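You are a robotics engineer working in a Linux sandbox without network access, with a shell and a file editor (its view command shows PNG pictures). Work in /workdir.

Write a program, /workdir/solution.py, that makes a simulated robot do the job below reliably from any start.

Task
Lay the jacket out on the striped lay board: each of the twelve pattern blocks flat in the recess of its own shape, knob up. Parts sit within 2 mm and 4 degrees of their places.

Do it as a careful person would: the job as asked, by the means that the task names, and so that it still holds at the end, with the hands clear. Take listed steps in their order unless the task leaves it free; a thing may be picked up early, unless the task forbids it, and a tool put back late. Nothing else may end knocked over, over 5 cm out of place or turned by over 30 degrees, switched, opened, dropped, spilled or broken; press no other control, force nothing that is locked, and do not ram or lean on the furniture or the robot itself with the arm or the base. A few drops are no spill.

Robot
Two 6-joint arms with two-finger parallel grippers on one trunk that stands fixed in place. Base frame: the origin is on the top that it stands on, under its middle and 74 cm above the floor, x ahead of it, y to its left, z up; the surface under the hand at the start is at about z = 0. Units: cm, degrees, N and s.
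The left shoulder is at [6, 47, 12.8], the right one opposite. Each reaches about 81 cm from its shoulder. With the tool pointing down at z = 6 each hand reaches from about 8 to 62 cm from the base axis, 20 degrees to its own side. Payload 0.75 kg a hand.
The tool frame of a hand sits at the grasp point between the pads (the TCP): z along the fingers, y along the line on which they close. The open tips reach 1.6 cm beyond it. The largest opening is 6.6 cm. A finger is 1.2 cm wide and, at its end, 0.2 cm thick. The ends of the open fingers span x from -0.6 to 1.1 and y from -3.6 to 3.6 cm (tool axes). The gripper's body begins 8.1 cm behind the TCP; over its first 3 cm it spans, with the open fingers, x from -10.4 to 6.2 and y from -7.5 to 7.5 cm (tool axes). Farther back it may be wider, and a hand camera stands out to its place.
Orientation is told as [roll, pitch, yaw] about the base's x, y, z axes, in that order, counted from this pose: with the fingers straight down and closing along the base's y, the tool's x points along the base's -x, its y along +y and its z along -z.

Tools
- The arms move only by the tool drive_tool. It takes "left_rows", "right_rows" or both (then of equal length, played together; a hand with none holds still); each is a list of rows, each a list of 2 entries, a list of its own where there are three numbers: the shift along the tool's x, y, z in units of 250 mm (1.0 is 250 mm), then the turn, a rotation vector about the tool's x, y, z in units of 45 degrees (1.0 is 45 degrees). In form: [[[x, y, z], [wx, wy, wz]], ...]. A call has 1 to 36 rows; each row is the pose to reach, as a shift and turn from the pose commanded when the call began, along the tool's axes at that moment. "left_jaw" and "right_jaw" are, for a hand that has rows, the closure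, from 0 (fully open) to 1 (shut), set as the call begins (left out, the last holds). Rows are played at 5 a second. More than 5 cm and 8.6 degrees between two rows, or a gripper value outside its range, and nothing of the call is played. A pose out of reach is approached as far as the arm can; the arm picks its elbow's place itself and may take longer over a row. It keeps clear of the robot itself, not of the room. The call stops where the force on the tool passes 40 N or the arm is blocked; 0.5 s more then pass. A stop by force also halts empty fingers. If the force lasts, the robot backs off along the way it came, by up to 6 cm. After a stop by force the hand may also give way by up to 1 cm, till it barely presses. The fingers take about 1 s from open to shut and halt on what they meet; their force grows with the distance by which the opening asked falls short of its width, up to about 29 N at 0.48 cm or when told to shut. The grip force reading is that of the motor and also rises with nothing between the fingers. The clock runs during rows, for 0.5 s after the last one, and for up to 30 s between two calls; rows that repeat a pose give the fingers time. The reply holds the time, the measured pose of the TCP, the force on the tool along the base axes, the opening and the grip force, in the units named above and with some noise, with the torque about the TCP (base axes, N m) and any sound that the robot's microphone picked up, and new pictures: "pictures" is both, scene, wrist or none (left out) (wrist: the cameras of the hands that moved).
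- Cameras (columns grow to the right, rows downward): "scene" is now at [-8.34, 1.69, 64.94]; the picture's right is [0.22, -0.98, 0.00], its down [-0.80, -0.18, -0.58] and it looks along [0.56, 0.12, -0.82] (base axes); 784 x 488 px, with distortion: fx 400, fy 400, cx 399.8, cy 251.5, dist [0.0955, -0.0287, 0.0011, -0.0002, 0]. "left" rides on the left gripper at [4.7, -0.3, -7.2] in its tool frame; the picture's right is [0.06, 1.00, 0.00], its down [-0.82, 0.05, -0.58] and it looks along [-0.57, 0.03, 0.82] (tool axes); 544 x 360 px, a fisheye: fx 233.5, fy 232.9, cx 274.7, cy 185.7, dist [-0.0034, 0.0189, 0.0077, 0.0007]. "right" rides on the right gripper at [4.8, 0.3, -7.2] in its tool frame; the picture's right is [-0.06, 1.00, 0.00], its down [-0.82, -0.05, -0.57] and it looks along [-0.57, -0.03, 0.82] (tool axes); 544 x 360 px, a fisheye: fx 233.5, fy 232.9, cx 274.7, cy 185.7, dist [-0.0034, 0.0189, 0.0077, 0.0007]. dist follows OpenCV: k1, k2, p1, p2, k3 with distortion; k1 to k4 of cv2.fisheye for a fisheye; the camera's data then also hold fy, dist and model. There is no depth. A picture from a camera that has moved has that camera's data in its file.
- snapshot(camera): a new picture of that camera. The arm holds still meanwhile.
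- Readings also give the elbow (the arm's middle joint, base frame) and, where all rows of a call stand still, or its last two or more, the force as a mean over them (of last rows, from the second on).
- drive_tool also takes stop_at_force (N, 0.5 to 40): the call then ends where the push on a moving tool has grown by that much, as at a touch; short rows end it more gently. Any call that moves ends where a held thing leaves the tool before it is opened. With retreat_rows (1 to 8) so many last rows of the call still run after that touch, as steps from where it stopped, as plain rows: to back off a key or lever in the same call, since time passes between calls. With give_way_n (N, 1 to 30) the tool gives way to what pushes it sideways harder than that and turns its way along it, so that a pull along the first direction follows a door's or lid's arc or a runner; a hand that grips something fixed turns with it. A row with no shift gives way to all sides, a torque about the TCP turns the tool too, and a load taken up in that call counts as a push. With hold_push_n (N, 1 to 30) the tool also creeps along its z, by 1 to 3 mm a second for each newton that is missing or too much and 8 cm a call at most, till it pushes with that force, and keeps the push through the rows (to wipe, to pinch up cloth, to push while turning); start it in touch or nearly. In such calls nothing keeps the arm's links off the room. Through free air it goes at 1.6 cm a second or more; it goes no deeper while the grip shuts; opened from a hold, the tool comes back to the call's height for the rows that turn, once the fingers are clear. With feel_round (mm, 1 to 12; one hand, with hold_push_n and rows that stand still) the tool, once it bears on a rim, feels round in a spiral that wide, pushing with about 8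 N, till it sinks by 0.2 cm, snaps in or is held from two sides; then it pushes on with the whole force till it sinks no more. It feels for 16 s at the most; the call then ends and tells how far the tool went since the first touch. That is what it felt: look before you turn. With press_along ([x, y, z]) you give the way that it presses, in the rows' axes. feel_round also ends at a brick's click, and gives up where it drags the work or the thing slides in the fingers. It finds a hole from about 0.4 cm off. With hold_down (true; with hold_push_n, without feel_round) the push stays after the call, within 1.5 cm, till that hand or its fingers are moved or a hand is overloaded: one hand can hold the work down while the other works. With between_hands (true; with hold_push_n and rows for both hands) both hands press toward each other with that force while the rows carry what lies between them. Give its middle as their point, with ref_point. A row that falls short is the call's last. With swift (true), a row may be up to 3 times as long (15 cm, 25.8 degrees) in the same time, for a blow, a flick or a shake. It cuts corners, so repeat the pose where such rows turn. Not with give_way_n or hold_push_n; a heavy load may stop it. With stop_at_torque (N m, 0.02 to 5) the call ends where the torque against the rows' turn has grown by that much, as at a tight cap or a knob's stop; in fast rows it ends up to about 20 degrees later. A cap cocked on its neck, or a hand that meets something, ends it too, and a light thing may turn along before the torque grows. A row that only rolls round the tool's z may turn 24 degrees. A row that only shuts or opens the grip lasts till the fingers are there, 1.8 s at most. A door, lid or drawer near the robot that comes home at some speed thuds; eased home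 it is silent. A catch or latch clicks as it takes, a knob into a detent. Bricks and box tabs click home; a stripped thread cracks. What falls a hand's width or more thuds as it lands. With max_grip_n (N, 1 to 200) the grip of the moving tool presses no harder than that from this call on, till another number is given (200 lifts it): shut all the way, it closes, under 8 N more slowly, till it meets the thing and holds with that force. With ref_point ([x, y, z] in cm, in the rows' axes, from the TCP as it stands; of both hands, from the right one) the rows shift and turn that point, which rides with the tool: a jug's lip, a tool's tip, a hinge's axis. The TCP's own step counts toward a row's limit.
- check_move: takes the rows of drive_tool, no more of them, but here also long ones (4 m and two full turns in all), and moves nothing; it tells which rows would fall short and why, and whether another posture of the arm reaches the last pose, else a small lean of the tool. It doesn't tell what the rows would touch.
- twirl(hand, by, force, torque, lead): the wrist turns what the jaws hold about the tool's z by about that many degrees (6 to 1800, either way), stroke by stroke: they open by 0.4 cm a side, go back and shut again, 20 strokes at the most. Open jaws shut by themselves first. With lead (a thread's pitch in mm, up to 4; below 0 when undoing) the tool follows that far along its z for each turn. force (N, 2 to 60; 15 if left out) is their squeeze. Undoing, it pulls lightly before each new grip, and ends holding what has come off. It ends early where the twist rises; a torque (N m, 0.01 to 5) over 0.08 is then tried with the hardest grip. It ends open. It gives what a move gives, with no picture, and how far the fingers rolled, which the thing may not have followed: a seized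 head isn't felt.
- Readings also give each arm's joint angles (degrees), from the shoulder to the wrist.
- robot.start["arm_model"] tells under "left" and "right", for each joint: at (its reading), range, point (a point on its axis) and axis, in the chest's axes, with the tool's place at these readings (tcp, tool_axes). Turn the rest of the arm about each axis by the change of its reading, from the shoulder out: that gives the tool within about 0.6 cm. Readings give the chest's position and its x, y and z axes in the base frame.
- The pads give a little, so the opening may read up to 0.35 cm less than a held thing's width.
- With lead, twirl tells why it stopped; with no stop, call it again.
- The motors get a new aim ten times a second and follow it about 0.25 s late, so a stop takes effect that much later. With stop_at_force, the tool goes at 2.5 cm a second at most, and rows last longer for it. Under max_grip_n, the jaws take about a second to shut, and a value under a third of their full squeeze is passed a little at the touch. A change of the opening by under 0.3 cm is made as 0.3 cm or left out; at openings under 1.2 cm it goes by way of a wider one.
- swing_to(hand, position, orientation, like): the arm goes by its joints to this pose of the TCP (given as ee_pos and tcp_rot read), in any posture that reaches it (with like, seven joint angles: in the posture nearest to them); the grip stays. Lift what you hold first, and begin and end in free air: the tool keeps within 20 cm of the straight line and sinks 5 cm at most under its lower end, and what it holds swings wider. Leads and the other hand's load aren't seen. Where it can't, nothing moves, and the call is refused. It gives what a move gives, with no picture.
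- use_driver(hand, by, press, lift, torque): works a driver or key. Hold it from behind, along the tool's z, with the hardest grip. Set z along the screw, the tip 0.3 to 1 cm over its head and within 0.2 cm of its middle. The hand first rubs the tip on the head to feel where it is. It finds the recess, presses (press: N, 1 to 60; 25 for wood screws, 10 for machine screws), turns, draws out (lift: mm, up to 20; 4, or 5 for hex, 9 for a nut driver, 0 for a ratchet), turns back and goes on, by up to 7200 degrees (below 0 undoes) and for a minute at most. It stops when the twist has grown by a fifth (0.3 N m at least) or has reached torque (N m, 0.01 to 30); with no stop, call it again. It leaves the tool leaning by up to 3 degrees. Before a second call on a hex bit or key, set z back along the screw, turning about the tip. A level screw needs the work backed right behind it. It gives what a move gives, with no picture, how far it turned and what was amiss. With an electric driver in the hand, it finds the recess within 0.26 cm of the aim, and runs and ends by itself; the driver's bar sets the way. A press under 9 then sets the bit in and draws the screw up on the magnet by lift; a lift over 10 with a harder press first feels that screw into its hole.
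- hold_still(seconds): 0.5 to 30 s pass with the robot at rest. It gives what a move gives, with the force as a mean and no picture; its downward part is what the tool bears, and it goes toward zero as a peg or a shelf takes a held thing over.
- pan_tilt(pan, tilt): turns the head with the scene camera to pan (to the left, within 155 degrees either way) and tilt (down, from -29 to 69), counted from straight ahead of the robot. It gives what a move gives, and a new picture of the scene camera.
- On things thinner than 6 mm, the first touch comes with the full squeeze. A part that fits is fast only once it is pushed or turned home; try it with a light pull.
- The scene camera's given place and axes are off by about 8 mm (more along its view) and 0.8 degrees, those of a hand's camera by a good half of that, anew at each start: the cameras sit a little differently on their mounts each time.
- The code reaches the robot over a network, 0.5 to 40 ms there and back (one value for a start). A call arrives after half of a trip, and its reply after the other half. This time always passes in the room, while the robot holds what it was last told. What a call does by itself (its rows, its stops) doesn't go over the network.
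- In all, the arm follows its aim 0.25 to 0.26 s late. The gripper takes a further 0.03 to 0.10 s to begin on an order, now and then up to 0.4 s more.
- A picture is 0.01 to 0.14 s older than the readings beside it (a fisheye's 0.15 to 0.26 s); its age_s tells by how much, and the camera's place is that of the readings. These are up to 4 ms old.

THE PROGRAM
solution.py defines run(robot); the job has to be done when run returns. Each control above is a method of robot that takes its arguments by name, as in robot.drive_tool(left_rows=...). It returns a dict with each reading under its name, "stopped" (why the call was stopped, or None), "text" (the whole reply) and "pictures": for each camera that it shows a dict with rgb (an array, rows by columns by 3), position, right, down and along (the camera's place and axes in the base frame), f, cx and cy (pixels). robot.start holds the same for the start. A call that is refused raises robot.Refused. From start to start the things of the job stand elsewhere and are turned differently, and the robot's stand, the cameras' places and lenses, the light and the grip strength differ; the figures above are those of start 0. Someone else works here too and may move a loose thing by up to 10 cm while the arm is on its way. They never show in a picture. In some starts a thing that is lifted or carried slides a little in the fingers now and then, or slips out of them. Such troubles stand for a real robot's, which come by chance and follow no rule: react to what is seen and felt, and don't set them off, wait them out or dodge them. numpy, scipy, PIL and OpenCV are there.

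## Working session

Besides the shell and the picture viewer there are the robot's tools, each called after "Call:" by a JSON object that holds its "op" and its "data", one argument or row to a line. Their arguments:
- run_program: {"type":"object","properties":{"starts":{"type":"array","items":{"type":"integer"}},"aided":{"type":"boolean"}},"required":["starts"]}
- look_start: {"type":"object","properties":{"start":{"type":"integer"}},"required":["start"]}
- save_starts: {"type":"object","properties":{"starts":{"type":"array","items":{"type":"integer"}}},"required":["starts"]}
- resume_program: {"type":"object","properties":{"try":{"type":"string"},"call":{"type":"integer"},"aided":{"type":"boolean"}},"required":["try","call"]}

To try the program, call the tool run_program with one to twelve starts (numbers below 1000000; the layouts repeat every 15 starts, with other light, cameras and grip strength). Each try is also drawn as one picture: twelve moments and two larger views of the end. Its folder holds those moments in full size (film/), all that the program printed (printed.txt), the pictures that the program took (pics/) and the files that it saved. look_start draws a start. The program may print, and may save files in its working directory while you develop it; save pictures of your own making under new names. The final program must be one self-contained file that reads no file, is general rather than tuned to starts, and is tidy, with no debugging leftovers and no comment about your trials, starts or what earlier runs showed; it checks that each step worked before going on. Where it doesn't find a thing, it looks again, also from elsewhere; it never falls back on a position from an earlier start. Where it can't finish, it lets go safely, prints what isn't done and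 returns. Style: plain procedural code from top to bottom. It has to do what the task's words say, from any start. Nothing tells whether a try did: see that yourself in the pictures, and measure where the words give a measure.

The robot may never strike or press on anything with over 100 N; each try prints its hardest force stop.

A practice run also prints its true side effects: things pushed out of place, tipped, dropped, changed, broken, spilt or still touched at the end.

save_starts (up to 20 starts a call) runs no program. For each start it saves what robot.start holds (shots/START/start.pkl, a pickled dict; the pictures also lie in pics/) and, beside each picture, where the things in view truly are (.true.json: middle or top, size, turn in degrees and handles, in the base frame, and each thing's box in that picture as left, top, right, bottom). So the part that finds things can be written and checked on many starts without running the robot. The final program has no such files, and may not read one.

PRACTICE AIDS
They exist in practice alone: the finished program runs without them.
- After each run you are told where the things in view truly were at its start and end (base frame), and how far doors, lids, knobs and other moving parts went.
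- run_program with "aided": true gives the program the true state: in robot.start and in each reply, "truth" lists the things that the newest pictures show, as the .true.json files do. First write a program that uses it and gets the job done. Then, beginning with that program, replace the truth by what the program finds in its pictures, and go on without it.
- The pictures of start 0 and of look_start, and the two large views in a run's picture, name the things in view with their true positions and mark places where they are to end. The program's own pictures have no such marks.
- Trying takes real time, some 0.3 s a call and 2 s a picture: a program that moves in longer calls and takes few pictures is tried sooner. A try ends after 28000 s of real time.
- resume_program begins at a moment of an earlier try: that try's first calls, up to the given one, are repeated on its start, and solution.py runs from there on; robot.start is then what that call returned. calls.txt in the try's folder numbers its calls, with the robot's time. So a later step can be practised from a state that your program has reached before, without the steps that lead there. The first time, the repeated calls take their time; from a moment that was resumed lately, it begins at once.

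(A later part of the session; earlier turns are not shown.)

```bash
cd /workdir && wc -l src/*.py && cat src/1_model.py src/2_vision.py
```

```text
  234 src/1_model.py
  362 src/2_vision.py
  262 src/3_arm.py
  217 src/4_setup.py
  183 src/5_plan.py
  289 src/6_work.py
  164 src/7_job.py
 1711 total
"""Lays the twelve pattern blocks of the jacket into the recesses of the lay board.

The head camera finds the board and the blocks. Each arm is calibrated against the board
with its hand camera. Then block after block is looked at closely, taken by its knob,
lined up over its recess, eased in and checked.

Lengths are in cm and angles in radians. A pose is a 4 x 4 matrix. A block's frame lies at
the foot of its knob and the board's frame in the middle of its top, both with z upward.
"""
import cv2
import numpy as np
from scipy.optimize import least_squares
from scipy.spatial.transform import Rotation

DEG = np.pi / 180
inv = np.linalg.inv
norm = np.linalg.norm

# ---------------------------------------------------------------- the things of the job

BOARD_HALF = np.array([19.0, 13.5])
BOARD_TOP = 2.3
RECESS_DEPTH = 0.65
RECESS_PLAY = 0.067
PLATE = 0.75
KNOB_RADIUS = 0.6
KNOB_HEIGHT = 1.95

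# Outlines about the knob, counterclockwise.
OUTLINES = {
    "forepart": [(-6.86, -1.77), (-6.46, -2.57), (-5.48, -2.97), (0.65, -2.77), (5.3, -2.98),
                 (6.13, -2.48), (6.25, -1.49), (7.33, -1.09), (8.64, -0.79), (7.94, 1.62),
                 (6.52, 1.33), (5.13, 1.43), (4.35, 2.01), (4.44, 3.22), (1.62, 2.82),
                 (-0.83, 2.82), (-6.86, 3.22)],
    "backpart": [(-7.89, -0.52), (-7.6, -1.12), (-7.48, -2.12), (-3.36, -2.12), (1.61, -1.83),
                 (7.6, -2.11), (7.6, 2.28), (1.59, 1.79), (-0.88, 1.99), (-3.38, 2.48),
                 (-4.0, 1.99), (-5.38, 1.79), (-7.09, 2.08)],
    "sleeve": [(-4.48, 2.02), (-5.58, 1.33), (-6.09, 0.32), (-5.99, -0.49), (-5.19, -1.5),
               (-3.98, -2.18), (0.98, -2.09), (6.2, -1.29), (6.5, 1.62), (1.0, 1.72),
               (-3.49, 2.41)],
    "undersleeve": [(-5.06, -0.85), (0.21, -1.44), (5.53, -1.43), (4.85, -0.57), (4.34, 0.46),
                    (4.44, 1.56), (-0.07, 1.16), (-5.27, 1.46)],
    "collar": [(-4.59, -0.77), (-3.41, -1.37), (-1.46, -0.98), (0.04, -0.85), (1.41, -0.96),
               (3.44, -1.36), (4.6, -0.77), (4.0, 1.03), (0.0, 1.23), (-4.0, 1.03)],
    "belt": [(-4.0, 0.0), (-3.1, -1.0), (3.1, -1.0), (4.0, 0.0), (3.1, 1.0), (-3.1, 1.0)],
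    "pocket": [(-2.04, -1.8), (1.35, -1.8), (1.86, -1.5), (2.17, -1.0), (2.17, 1.0),
               (1.86, 1.5), (1.35, 1.8), (-2.04, 1.8)],
}

# The recesses: paint and shape of the block, whether the shape is mirrored, where its knob
# lies on the board, and the turns (degrees) in which it fits.
RECESSES = [
    ("tan", "forepart", False, (-10.871, -9.508), (0,)),
    ("green", "forepart", True, (-9.092, 9.223), (0,)),
    ("green", "backpart", False, (-9.836, -3.291), (0,)),
    ("tan", "backpart", True, (-10.126, 2.882), (0,)),
    ("tan", "sleeve", False, (4.79, -10.298), (0,)),
    ("green", "sleeve", True, (5.198, 10.03), (0,)),
    ("green", "undersleeve", False, (4.058, -5.459), (0,)),
    ("tan", "undersleeve", True, (4.328, 5.307), (0,)),
    ("tan", "collar", False, (3.591, -1.542), (0,)),
    ("tan", "belt", False, (3.19, 1.673), (0, 180)),
    ("tan", "pocket", False, (14.713, 3.572), (0,)),
    ("tan", "pocket", False, (14.835, -3.602), (180,)),
]

# ---------------------------------------------------------------- the robot

SIDES = {"left": 1, "right": -1}
SHOULDER = np.array([6.0, 47.0, 12.8])
UPPER_ARM, FOREARM, HAND = 30.586, 30.006, 19.974
ELBOW_CRANK = 11.22 * DEG
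FINGERS_DOWN = np.diag([-1.0, 1.0, -1.0])
FULL_OPENING = 6.6

# Joints: waist, shoulder, elbow, forearm roll, wrist pitch and spin.
JOINT_LOW = np.array([-170, -90, 6, -95, 4, -172]) * DEG
JOINT_HIGH = np.array([170, 80.9, 160, 95, 124, 172]) * DEG
JOINT_TOLERANCE = np.array([0.04, 0.04, 0.05, 0.05, 0.05, 0.08]) * DEG
PARKED = np.array([0, -13, 93.5, 0, 99.5, 0]) * DEG

# Points on the outside of a hand, in the tool frame.
HAND_HULL = np.array([(x, side * y, z) for side in (1, -1) for x, y, z in (
    (0.35, 1.2, 1.6), (1.6, 3.5, -2), (3, 3, -4.6), (3, 6, -4.6), (5.9, 0, -6.7), (5.9, 1.8, -6.7),
    (6.2, 2, -8.1), (2.2, 5, -8.1), (2.2, 7.5, -9), (-2.2, 7.5, -9), (-6, 2, -8.1),
    (-10.6, 0.5, -9), (4, 2, -12))])

# A hand camera on its mount: its place, and its right, down and along, in the tool frame.
MOUNTS = {
    "left": ([4.76, -0.31, -7.15], [[0.061, 0.9981, -0.0006], [-0.8172, 0.0496, -0.5743],
                                    [-0.5731, 0.0355, 0.8187]]),
    "right": ([4.72, 0.29, -7.17], [[-0.0587, 0.9983, -0.0008], [-0.8169, -0.0485, -0.5748],
                                    [-0.5738, -0.0331, 0.8183]]),
}
FISHEYE_RADIUS = 260

# A finger as the hand camera sees it, in the tool frame with the jaws shut: its sharp
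# edges (ridge, tip, inner edge), and a rough outline of all that it hides.
FINGER_EDGES = [((1.39, 1.37, -1.16), (0.9, 0.22, 1.34)), ((0.6, 0, 1.6), (0.05, 0, 1.6)),
                ((-0.29, 0.04, 1.22), (-1.69, 0.43, -2.61))]
FINGER_SHADOW = [(0.85, 0, 1.6), (0.85, 0.1, 1.6), (1.45, 1.5, -1.4), (3.05, 0.9, -4.6),
                 (3.05, 2.5, -4.6), (3.05, 4.5, -4.6), (3.05, 12, -4.6), (-3, 12, -7.5),
                 (-3, 0.6, -7), (-1.86, 0.48, -3.1), (-0.15, 0, 1.6)]

# ---------------------------------------------------------------- the way of working

# Pan and tilt of the head (degrees) in the order in which they are tried.
HEAD_POSES = [(0, 58), (0, 69), (35, 58), (-35, 58), (80, 65), (-80, 65)]

# Places from which a hand looks for missing blocks: cm from the shoulder, degrees inward.
SEARCH_POSES = [(46, -10), (46, 20), (46, 50), (40, 80), (22, 100), (22, 50), (22, 0)]

# Views of the board for calibration: turn of the waist away from the board (degrees),
# reach beyond its middle and height (cm), then spin, forearm roll and wrist pitch (degrees).
CALIBRATION_POSES = [(0, -3, 15, 0, 0, 0), (-8, 6, 11, 75, 8, 0), (8, -14, 12, -75, -10, 0),
                     (5, 6, 12, 0, 0, -18), (-5, -8, 15, 40, 0, 10), (0, 0, 13, -40, 10, 0),
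                     (0, -10, 18, 0, 0, -10)]

GRIP_POINT = np.array([0.35, 0, 0.9])   # in the tool frame: the middle of the pads
GRIP_HEIGHT = 1.15                      # of that point over the foot of the knob
LOOK_DISTANCE = 6.0                     # from the grip, for the close look at a block
NEAR_DISTANCE = 2.3                     # from the grip, for the last look
CARRY_Z = 6.7                           # of the top face of a carried block
HOVER = 0.5                             # over the board, for lining a block up
BEARING = 0.4                           # the aim lies so far below what a block bears on
APPROACH_OPENING = 3.6
RELEASE_OPENING = 2.3
MOST_SEATING_TILT = 32                  # degrees that the tool may lean over the board
MOST_TILT = 64                          # and to fetch a far block
MOST_TRIES = 6                          # failed tries after which a block is left
MOST_ROUNDS = 60                        # of planning and acting in one pass
MOST_PASSES = 4                         # of laying the blocks and inspecting them

# The doubt about a pose, along and about the thing's own axes.
LEVEL_SPREAD = [0.6, 0.6, 0.1, 0.1 * DEG, 0.1 * DEG, 6 * DEG]
LYING_SPREAD = [1, 1, 0.2, 0.6 * DEG, 0.6 * DEG, 8 * DEG]
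ASKEW_SPREAD = [1, 1, 0.4, 4 * DEG, 4 * DEG, 8 * DEG]
SEATED_SPREAD = [0.04, 0.04, 0.005, 0.05 * DEG, 0.05 * DEG, 0.3 * DEG]
HELD_SPREAD = [0.15, 0.08, 0.1, 0.6 * DEG, 1 * DEG, 3 * DEG]
SLIPPED_SPREAD = [0.4, 0.08, 0.6, 0.8 * DEG, 8 * DEG, 8 * DEG]
FREE_SPREAD = [0.6, 0.6, 0.6, 8 * DEG, 8 * DEG, 8 * DEG]
BOARD_SPREAD = [0.4, 0.4, 0.3, 0.5 * DEG, 0.5 * DEG, 0.7 * DEG]
WIDE_REACHES = (20, 14, 10, 7, 5, 4)    # pixels, for a block that may be well off its pose


# ---------------------------------------------------------------- geometry

def make_pose(rotation, position):
    pose = np.eye(4)
    pose[:3, :3] = rotation
    pose[:3, 3] = position
    return pose


def from_motion(motion):
    """The pose of a shift (three numbers) and a rotation vector (three more)."""
    return make_pose(Rotation.from_rotvec(motion[3:]).as_matrix(), motion[:3])


def to_motion(pose):
    return np.r_[pose[:3, 3], Rotation.from_matrix(pose[:3, :3]).as_rotvec()]


def level_pose(x, y, z, yaw=0.0):
    c, s = np.cos(yaw), np.sin(yaw)
    return np.array([[c, -s, 0, x], [s, c, 0, y], [0, 0, 1, z], [0, 0, 0, 1.0]])


def pitched(angle):
    c, s = np.cos(angle), np.sin(angle)
    return np.array([[c, 0, s, 0], [0, 1, 0, 0], [-s, 0, c, 0], [0, 0, 0, 1.0]])


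def raised(pose, height):
    return level_pose(0, 0, height) @ pose


def yaw_of(pose):
    return np.arctan2(pose[1, 0], pose[0, 0])


def tilt_of(pose):
    return np.arccos(np.clip(abs(pose[2, 2]), 0, 1))


def wrapped(angle):
    return (angle + np.pi) % (2 * np.pi) - np.pi


def placed(pose, points):
    return np.asarray(points) @ pose[:3, :3].T + pose[:3, 3]


def at_height(points, z):
    return np.c_[points[:, :2], np.broadcast_to(z, len(points))]


def ramp(value, low, high):
    return np.clip((value - low) / (high - low), 0, 1)


def grown(outline, margin):
    along = np.roll(outline, -1, 0) - outline
    after = np.c_[along[:, 1], -along[:, 0]] / norm(along, axis=1)[:, None]
    before = np.roll(after, 1, 0)
    return outline + margin * (after + before) / (1 + np.sum(after * before, 1))[:, None]


def edge_points(outline, step):
    """Points along an outline, clear of its corners, and their outward normals."""
    points, normals = [], []
    for start, end in zip(outline, np.roll(outline, -1, 0)):
        length = norm(end - start)
        along = (end - start) / length
        for distance in np.linspace(0.12, length - 0.12, max(2, int(length / step))):
            points.append([*(start + distance * along), 0])
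            normals.append([along[1], -along[0], 0])
    return np.array(points), np.array(normals)


def build_seats():
    """One entry for each recess. The block that belongs in it is called its kind."""
    seats = []
    for paint, shape, mirrored, (x, y), turns in RECESSES:
        outline = np.array(OUTLINES[shape])
        if mirrored:
            outline = outline[::-1] * [-1, 1]
        kind = {"name": f"{paint} {shape}", "paint": paint, "outline": outline,
                "edge": edge_points(outline, 0.15), "radius": norm(outline, axis=1).max()}
        poses = [level_pose(x, y, PLATE - RECESS_DEPTH, turn * DEG) for turn in turns]
        recess = placed(poses[0], at_height(grown(outline, RECESS_PLAY), 0))[:, :2]
        seats.append({"kind": kind, "poses": poses, "recess": recess,
                      "edge": edge_points(recess, 0.25), "block": None})
    return seats


# ---------------------------------------------------------------- pictures

def project(view, points):
    """The pixels of points that are given in the camera's frame."""
    k = view["dist"]
    x, y, z = points[..., 0], points[..., 1], points[..., 2]
    if view["model"] == "fisheye":
        radius = np.hypot(x, y) + 1e-9
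        angle = np.minimum(np.arctan2(radius, z), 1.6)
        a2 = angle * angle
        scale = angle * (1 + a2 * (k[0] + a2 * (k[1] + a2 * (k[2] + a2 * k[3])))) / radius
        u, v = x * scale, y * scale
    else:
        x, y = x / np.maximum(z, 1e-3), y / np.maximum(z, 1e-3)
        r2 = np.minimum(x * x + y * y, 3)
        scale = 1 + r2 * (k[0] + r2 * (k[1] + r2 * k[4]))
        u = x * scale + 2 * k[2] * x * y + k[3] * (r2 + 2 * x * x)
        v = y * scale + 2 * k[3] * x * y + k[2] * (r2 + 2 * y * y)
    pixels = np.stack([u * view["f"] + view["cx"], v * view["fy"] + view["cy"]], -1)
    return np.clip(pixels, -5000, 5000)


def pixels_of(view, pose, points):
    """The pixels of points of a thing whose pose in the base frame is given."""
    return project(view, placed(inv(view["camera"]) @ pose, points))


def sample(image, pixels):
    grid = np.atleast_2d(pixels[..., 0]), np.atleast_2d(pixels[..., 1])
    values = cv2.remap(image, *(axis.astype(np.float32) for axis in grid), cv2.INTER_LINEAR)
    return values.reshape(pixels.shape[:-1] + image.shape[2:])


def make_view(picture, camera, balance):
    """A picture with its camera's pose, the maps to search in and the mask of clear sight."""
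    colour = cv2.GaussianBlur(picture["rgb"].astype(np.float32), (0, 0), 0.6)
    colour *= np.float32(balance)
    red, green, blue = np.moveaxis(np.log(cv2.GaussianBlur(colour, (0, 0), 0.5) + 8), 2, 0)
    greenish = ramp(green - red, 0.06, 0.18) * ramp(colour[..., 1], 45, 70)
    reddest = np.minimum(0.09 + 0.35 * (green - blue), 0.9 * (green - blue))
    tan = (ramp(reddest - (red - green), -0.025, 0.025) * (1 - greenish)
           * ramp(green - blue, 0.04, 0.085) * ramp(colour[..., 1], 70, 95))
    clear = np.ones(tan.shape, np.float32)
    if picture["model"] == "fisheye":
        rows, columns = np.indices(tan.shape)
        clear[np.hypot(columns - picture["cx"], rows - picture["cy"]) > FISHEYE_RADIUS] = 0
    return dict(picture, camera=camera, colour=colour, clear=clear, tan=tan, green=greenish,
                bright=colour[..., 1].copy(), white=colour.min(2), warmth=red - blue,
                blue=colour[..., 2] - colour[..., 0], ruddy=colour[..., 0] - colour[..., 2],
                greenness=colour @ np.float32([-0.8, 1, -0.15]))


def hide(view, pixels, margin):
    """Takes a polygon of the picture out of the mask of clear sight."""
    polygon = [np.round(pixels).astype(np.int32)]
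    cv2.fillPoly(view["clear"], polygon, 0)
    cv2.polylines(view["clear"], polygon, True, 0, 2 * margin + 1)


def finger_points(points, opening, side):
    return (np.array(points) + [0, opening / 2, 0]) * [1, side, 1]


def hide_fingers(view, tool, opening):
    for side in (1, -1):
        hide(view, pixels_of(view, tool, finger_points(FINGER_SHADOW, opening, side)), 3)


def hide_knob(view, pose):
    angles = np.arange(0, 360, 30) * DEG
    ring = KNOB_RADIUS * np.c_[np.cos(angles), np.sin(angles)]
    pixels = pixels_of(view, pose, np.vstack([at_height(ring, 0), at_height(ring, KNOB_HEIGHT)]))
    hide(view, cv2.convexHull(pixels.astype(np.float32))[:, 0], 1)


def without_block(view, kind, pose):
    """A copy of the view in which what that block covers is masked."""
    view = dict(view, clear=view["clear"].copy())
    for z in (0, -PLATE / 2, -PLATE):
        hide(view, pixels_of(view, pose, at_height(kind["edge"][0][::3], z)), 2)
    hide_knob(view, pose)
    return view


# ---------------------------------------------------------------- fitting edges

def make_edges(points, normals, feature, step, paint=None):
    """Model edges across which a map of the view falls outward by at least that step."""
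    return {"points": points, "normals": normals, "feature": feature, "step": step,
            "paint": paint}


def edge_pixels(view, pose, edges):
    """Where the edges lie in the picture, and their outward normals there."""
    points, normals = edges["points"], edges["normals"]
    along = edges.get("along", np.cross([0, 0, 1], normals))
    pixels = pixels_of(view, pose, points)
    tangent = pixels_of(view, pose, points + 0.01 * along) - pixels
    across = np.c_[-tangent[:, 1], tangent[:, 0]] / (norm(tangent, axis=1)[:, None] + 1e-12)
    outward = np.sum((pixels_of(view, pose, points + 0.01 * normals) - pixels) * across, 1)
    return pixels, across * np.sign(outward)[:, None]


def match_edges(view, pose, edges, reach):
    """Seeks each edge point across its edge. Also tells how many of them are in sight."""
    pixels, across = edge_pixels(view, pose, edges)
    steps = np.arange(-reach - 1.5, reach + 1.6, 0.5)
    line = pixels[:, None] + steps[:, None] * across[:, None]
    profile, clear = sample(view[edges["feature"]], line), sample(view["clear"], line) > 0.99
    fall = (profile[:, :-4] - profile[:, 4:]) * (clear[:, :-4] & clear[:, 4:])
    steps = steps[2:-2]
    best = np.clip((fall * (1 - 0.5 * (steps / (reach + 1)) ** 2)).argmax(1), 1, len(steps) - 2)
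    before, peak, after = (fall[np.arange(len(best)), best + k] for k in (-1, 0, 1))
    curve = np.minimum(before - 2 * peak + after, -1e-6)
    offset = steps[best] + 0.5 * np.clip(0.5 * (before - after) / curve, -1, 1)
    target = pixels + offset[:, None] * across
    middle = clear.shape[1] // 2
    in_sight = clear[:, middle - 3] & clear[:, middle + 3]
    found = in_sight & (peak > edges["step"]) & (before > 0) & (after > 0)
    if edges["paint"]:
        found &= sample(view[edges["paint"]], target - 2 * across) > 0.3
    return edges["points"][found], target[found], across[found], in_sight.sum()


def fit_pose(view, pose, groups, reaches, expected, spread):
    """Moves a pose till its edges lie on those of the picture.

    It is held near the expected pose. Spread is the doubt about that: along and about the
    thing's own axes, or a matrix with a motion in each column. The result holds the pose, how
    many edge points agree with it, their share of those in sight, and the information
    (inverse covariance) that they give.
    """
    spread = np.diag(spread) if np.ndim(spread) == 1 else spread
    prior = inv(spread @ spread.T)
    for reach in reaches:
        matches = [match_edges(view, pose, edges, reach) for edges in groups
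                   if len(edges["points"])]
        points, targets, across = (np.vstack([m[k] for m in matches]) for k in range(3))
        noise = max(0.4, reach / 5)
        for _ in range(3):
            pixels = pixels_of(view, pose, points)
            miss = np.sum((targets - pixels) * across, 1)
            slope = np.stack([np.sum((pixels_of(view, pose, points + 1e-4 * axis) - pixels)
                                     * across, 1) / 1e-4 for axis in np.eye(3)], 1)
            jacobian = np.c_[slope, np.cross(points, slope)]
            weight = 0.15 / (noise ** 2 + miss ** 2)
            information = jacobian.T @ (jacobian * weight[:, None])
            pull = jacobian.T @ (miss * weight) - prior @ to_motion(inv(expected) @ pose)
            pose = pose @ from_motion(np.linalg.solve(information + prior, pull))
    agreeing, in_sight = int(np.sum(np.abs(miss) < 0.8)), sum(m[3] for m in matches)
    return {"pose": pose, "count": agreeing, "in_sight": in_sight,
            "share": agreeing / max(1, in_sight), "information": information}


def fit_fingers(view, opening):
    """The pose of the fingers in a hand camera's picture, fitted near the base frame."""
    view = dict(view, dark=-np.log(view["colour"].max(2) + 25))
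    points, along, normals = [], [], []
    for side in (1, -1):
        for (start, end), outward in zip(FINGER_EDGES, ((1, 1, 0), (0, -1, 0), (0, -1, 0))):
            start, end = finger_points([start, end], opening, side)
            line = np.linspace(start, end, int(4 + 6 * norm(end - start)))
            points += list(line)
            along += [end - start] * len(line)
            normals += [np.multiply(outward, [1, side, 1])] * len(line)
    edges = dict(make_edges(np.array(points), np.array(normals), "dark", 0.2),
                 along=np.array(along))
    across = edge_pixels(view, np.eye(4), edges)[1]
    shifts = np.mgrid[-1.5:1.51:0.125, -1.5:1.51:0.125, -0.9:0.91:0.3].reshape(3, -1).T
    pixels = pixels_of(view, np.eye(4), edges["points"] + shifts[:, None])
    contrast = sample(view["dark"], pixels - 3 * across) - sample(view["dark"], pixels + 3 * across)
    start = level_pose(*shifts[np.minimum(contrast, 0.6).mean(1).argmax()])
    return fit_pose(view, start, [edges], (6, 4, 3, 2, 2), np.eye(4), [0.5] * 3 + [0.5 * DEG] * 3)


def board_edges(view, board, seats):
    """What shows of the board: floors of empty recesses, seated blocks and the far rim."""
    eye = placed(inv(board), view["camera"][:3, 3])
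    points, normals = edge_points(BOARD_HALF * [(-1, -1), (1, -1), (1, 1), (-1, 1)], 0.3)
    far = np.sum((eye - points) * normals, 1) < -0.5
    groups = [make_edges(points[far], normals[far], "blue", 9)]
    for seat in seats:
        if seat["block"] is None:
            points, normals = seat["edge"]
            wall_shows = np.sum((eye - points) * normals, 1) < 0
            points = at_height(points, np.where(wall_shows, -RECESS_DEPTH, 0))
            edges = make_edges(points, normals, "white", 14)
        else:
            points, normals = (part[::2] for part in seat["kind"]["edge"])
            edges = top_edges(seat["kind"], placed(seat["block"], points),
                              normals @ seat["block"][:3, :3].T)
        steep = norm(eye[:2] - edges["points"][:, :2], axis=1) < 2.2 * eye[2]
        groups.append(dict(edges, points=edges["points"][steep], normals=edges["normals"][steep]))
    return groups


def fit_board(view, board, seats, reaches, spread):
    return fit_pose(view, board, board_edges(view, board, seats), reaches, board, spread)


def top_edges(kind, points, normals):
    """The edges of a block's painted top."""
    feature = "bright" if kind["paint"] == "tan" else "greenness"
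    return make_edges(points, normals, feature, 9, kind["paint"])


def fit_block(view, kind, pose, spread, reaches=(8, 6, 4), lifted=False):
    """Fits a block, first roughly, within those reaches, and then to its sharp edges.

    The wooden side of a lifted block looks much like a tan top, so such a block is fitted
    by its whole silhouette against the board.
    """
    view = dict(view, clear=view["clear"].copy())
    hide_knob(view, pose)
    points, normals = kind["edge"]
    if lifted and kind["paint"] == "tan":
        side_shows = np.sum((placed(inv(pose), view["camera"][:3, 3]) - points) * normals, 1) > 0
        points = at_height(points, -PLATE * side_shows)
        coloured = make_edges(points, normals, "warmth", 0.13)
        sharp = make_edges(points, normals, "ruddy", 9)
    else:
        coloured = make_edges(points, normals, kind["paint"], 0.25)
        sharp = top_edges(kind, points, normals)
    starts = [fit_pose(view, pose, [rough], reaches, pose, spread)["pose"]
              for rough in (coloured, sharp) if reaches] or [pose]
    return max((fit_pose(view, start, [sharp], (3, 2, 2), pose, spread) for start in starts),
               key=lambda fit: fit["count"])


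def best_of(fits):
    return max(fits, key=lambda fit: fit["share"] * np.sqrt(fit["count"]))


def fit_askew(view, kind, pose, reaches):
    """Fits a block that may lean any way, from several starts."""
    starts = [pose @ from_motion(np.array([0, 0, 0, roll, pitch, 0]) * DEG)
              for roll, pitch in ((0, 0), (20, 0), (-20, 0), (0, 12), (0, -12))]
    return best_of(fit_block(view, kind, start, FREE_SPREAD, reaches) for start in starts)


# ---------------------------------------------------------------- finding things

def plan_view(view, image, corner, size, z, cell):
    """An image of the view, drawn onto a level plane: rows go along y and columns along x."""
    x, y = np.meshgrid(*(low + cell * np.arange(int(length / cell))
                         for low, length in zip(corner, size)))
    return sample(image, pixels_of(view, np.eye(4), np.stack([x, y, np.full_like(x, z)], -1)))


def stencil(outlines, yaw, half, cell):
    """The outlines, turned and filled, in a square image of 2 * half + 1 cells."""
    image = np.zeros((8 * half + 4, 8 * half + 4), np.float32)
    for outline in outlines:
        corners = placed(level_pose(0, 0, 0, yaw), at_height(outline, 0))[:, :2]
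        corners = 4 * (corners / cell + half) + 1.5
        cv2.fillPoly(image, [np.round(16 * corners).astype(np.int32)], 1, shift=4)
    return cv2.resize(image, (2 * half + 1, 2 * half + 1), interpolation=cv2.INTER_AREA)


def seek_board(view, seats, corner, size, turns):
    """The level pose at which the pattern of the recesses matches the picture best."""
    cell, half = 0.5, 48
    clear = plan_view(view, view["clear"], corner, size, BOARD_TOP - 0.3, cell)
    image = plan_view(view, view["white"], corner, size, BOARD_TOP - 0.3, cell) * clear
    mean = cv2.GaussianBlur(image, (0, 0), 6) / (cv2.GaussianBlur(clear, (0, 0), 6) + 1e-3)
    image = np.clip(image - mean * clear, -30, 30)
    best = -np.inf
    for yaw in turns:
        pattern = stencil([seat["recess"] for seat in seats], yaw, half, cell)
        pattern -= cv2.GaussianBlur(pattern, (0, 0), 6)
        _, score, _, at = cv2.minMaxLoc(cv2.matchTemplate(image, pattern, cv2.TM_CCORR))
        if score > best:
            best, pose = score, level_pose(*(corner + cell * np.add(at, half)), BOARD_TOP, yaw)
    return pose


def white_balance(view, board, seats):
    """The gains that make the floors of the empty recesses grey."""
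    middles = np.array([seat["poses"][0][:3, 3] for seat in seats if seat["block"] is None])
    pixels = pixels_of(view, board, at_height(middles, -RECESS_DEPTH))
    floors = sample(view["rgb"].astype(np.float32), pixels)[sample(view["clear"], pixels) > 0.99]
    floors = floors[floors.min(1) > 0.7 * floors.min(1).max(initial=0)]
    return np.median(floors.mean(1, keepdims=True) / floors, 0) if len(floors) else np.ones(3)


def match_outline(evidence, kind, around, cell, turns):
    """The best places of a block's outline near some cell of a map of its paint.

    The map is 1 on the paint, -1 off it and 0 where nothing shows. Gives (score, column,
    row, yaw) for each turn; a score of 1 is a block seen whole with bare ground around it.
    """
    half, slack = int((kind["radius"] + 1) / cell), int(around[2] / cell)
    side = 2 * (half + slack) + 1
    patch = cv2.getRectSubPix(np.pad(evidence, 1), (side, side), (around[0] + 1.0, around[1] + 1.0))
    patterns = kind.setdefault("patterns", {})
    matches = []
    for turn in turns:
        if (turn, cell) not in patterns:
            inside = stencil([kind["outline"]], turn * DEG, half, cell)
            ring = stencil([grown(kind["outline"], 0.7)], turn * DEG, half, cell) - inside
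            inside -= cv2.circle(0 * inside, (half, half), int(0.8 / cell), 1, -1) * inside
            patterns[turn, cell] = 0.5 * (inside / inside.sum() - ring / ring.sum())
        scores = cv2.matchTemplate(patch, patterns[turn, cell], cv2.TM_CCORR)
        _, score, _, at = cv2.minMaxLoc(scores)
        matches.append((score, around[0] + at[0] - slack, around[1] + at[1] - slack, turn * DEG))
    return matches


def judge(view, kind, pose, score, askew):
    """Sharpens a candidate and ranks it, up to 1, by its colour, its edges and its dark knob."""
    pixels_per_cm = view["f"] / norm(pose[:3, 3] - view["camera"][:3, 3])
    reach = round(max(3, 0.4 * pixels_per_cm))
    fit = fit_block(view, kind, pose, LEVEL_SPREAD, (reach, max(3, reach - 3)))
    if askew and fit["share"] < 0.85:
        fit = fit_askew(view, kind, fit["pose"], (2 * reach, reach + 2, reach, 3))
    knob, top = (np.median(sample(view["bright"], pixels_of(view, fit["pose"], points)))
                 for points in ([(0, 0, 0.5), (0, 0, 0.8), (0, 0, 1.1)], 0.75 * kind["edge"][0]))
    pallor = max(0, knob / (top + 1) - 0.4)
    return {"kind": kind, "pose": fit["pose"], "rank": (score + 2 * fit["share"] - 2 * pallor) / 3}


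def seek_blocks(view, kinds, corner, size, z, cell):
    """Candidates for blocks of these kinds, all of one paint, that lie about level at height z.

    Each is given as its score, its kind and its pose.
    """
    clear = plan_view(view, view["clear"], corner, size, z, cell)
    painted = plan_view(view, view[kinds[0]["paint"]], corner, size, z, cell) * clear
    joined = cv2.morphologyEx(np.uint8(painted > 0.5), cv2.MORPH_CLOSE, np.ones((3, 3)))
    _, labels, boxes, middles = cv2.connectedComponentsWithStats(joined)
    unseen = cv2.dilate(np.uint8(clear < 0.5), np.ones((5, 5))) > 0
    found = []
    for label in np.flatnonzero(boxes[1:, 4] * cell ** 2 > 2) + 1:
        area, cut_off = boxes[label, 4] * cell ** 2, unseen[labels == label].any()
        for kind in kinds:
            own_area = cv2.contourArea(kind["outline"].astype(np.float32))
            if not (0.12 if cut_off else 0.3) * own_area < area < own_area + 150:
                continue
            misfit = abs(np.log(area / own_area))
            slack = 1.5 if misfit < 0.25 else 5
            matches = match_outline(2 * painted - clear, kind, (*np.round(middles[label]), slack),
                                    cell, range(0, 360, 4))
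            for _ in range(2):
                score, column, row, yaw = max(matches)
                x, y = np.add(corner, (cell * column, cell * row))
                score -= (0.05 if cut_off and area < own_area else 0.2) * max(0, misfit - 0.15)
                if score > 0.2:
                    found.append((score, kind, level_pose(x, y, z, yaw)))
                matches = [m for m in matches if abs(wrapped(m[3] - yaw)) > 45 * DEG]
    return found


def footprint(block):
    return placed(block["pose"], at_height(block["kind"]["outline"], 0))[:, :2].astype(np.float32)


def overlap(first, second):
    """Whether the knob of one block lies on the other."""
    return any(cv2.pointPolygonTest(footprint(a), tuple(b["pose"][:2, 3]), True) > -0.5
               for a, b in ((first, second), (second, first)))
```

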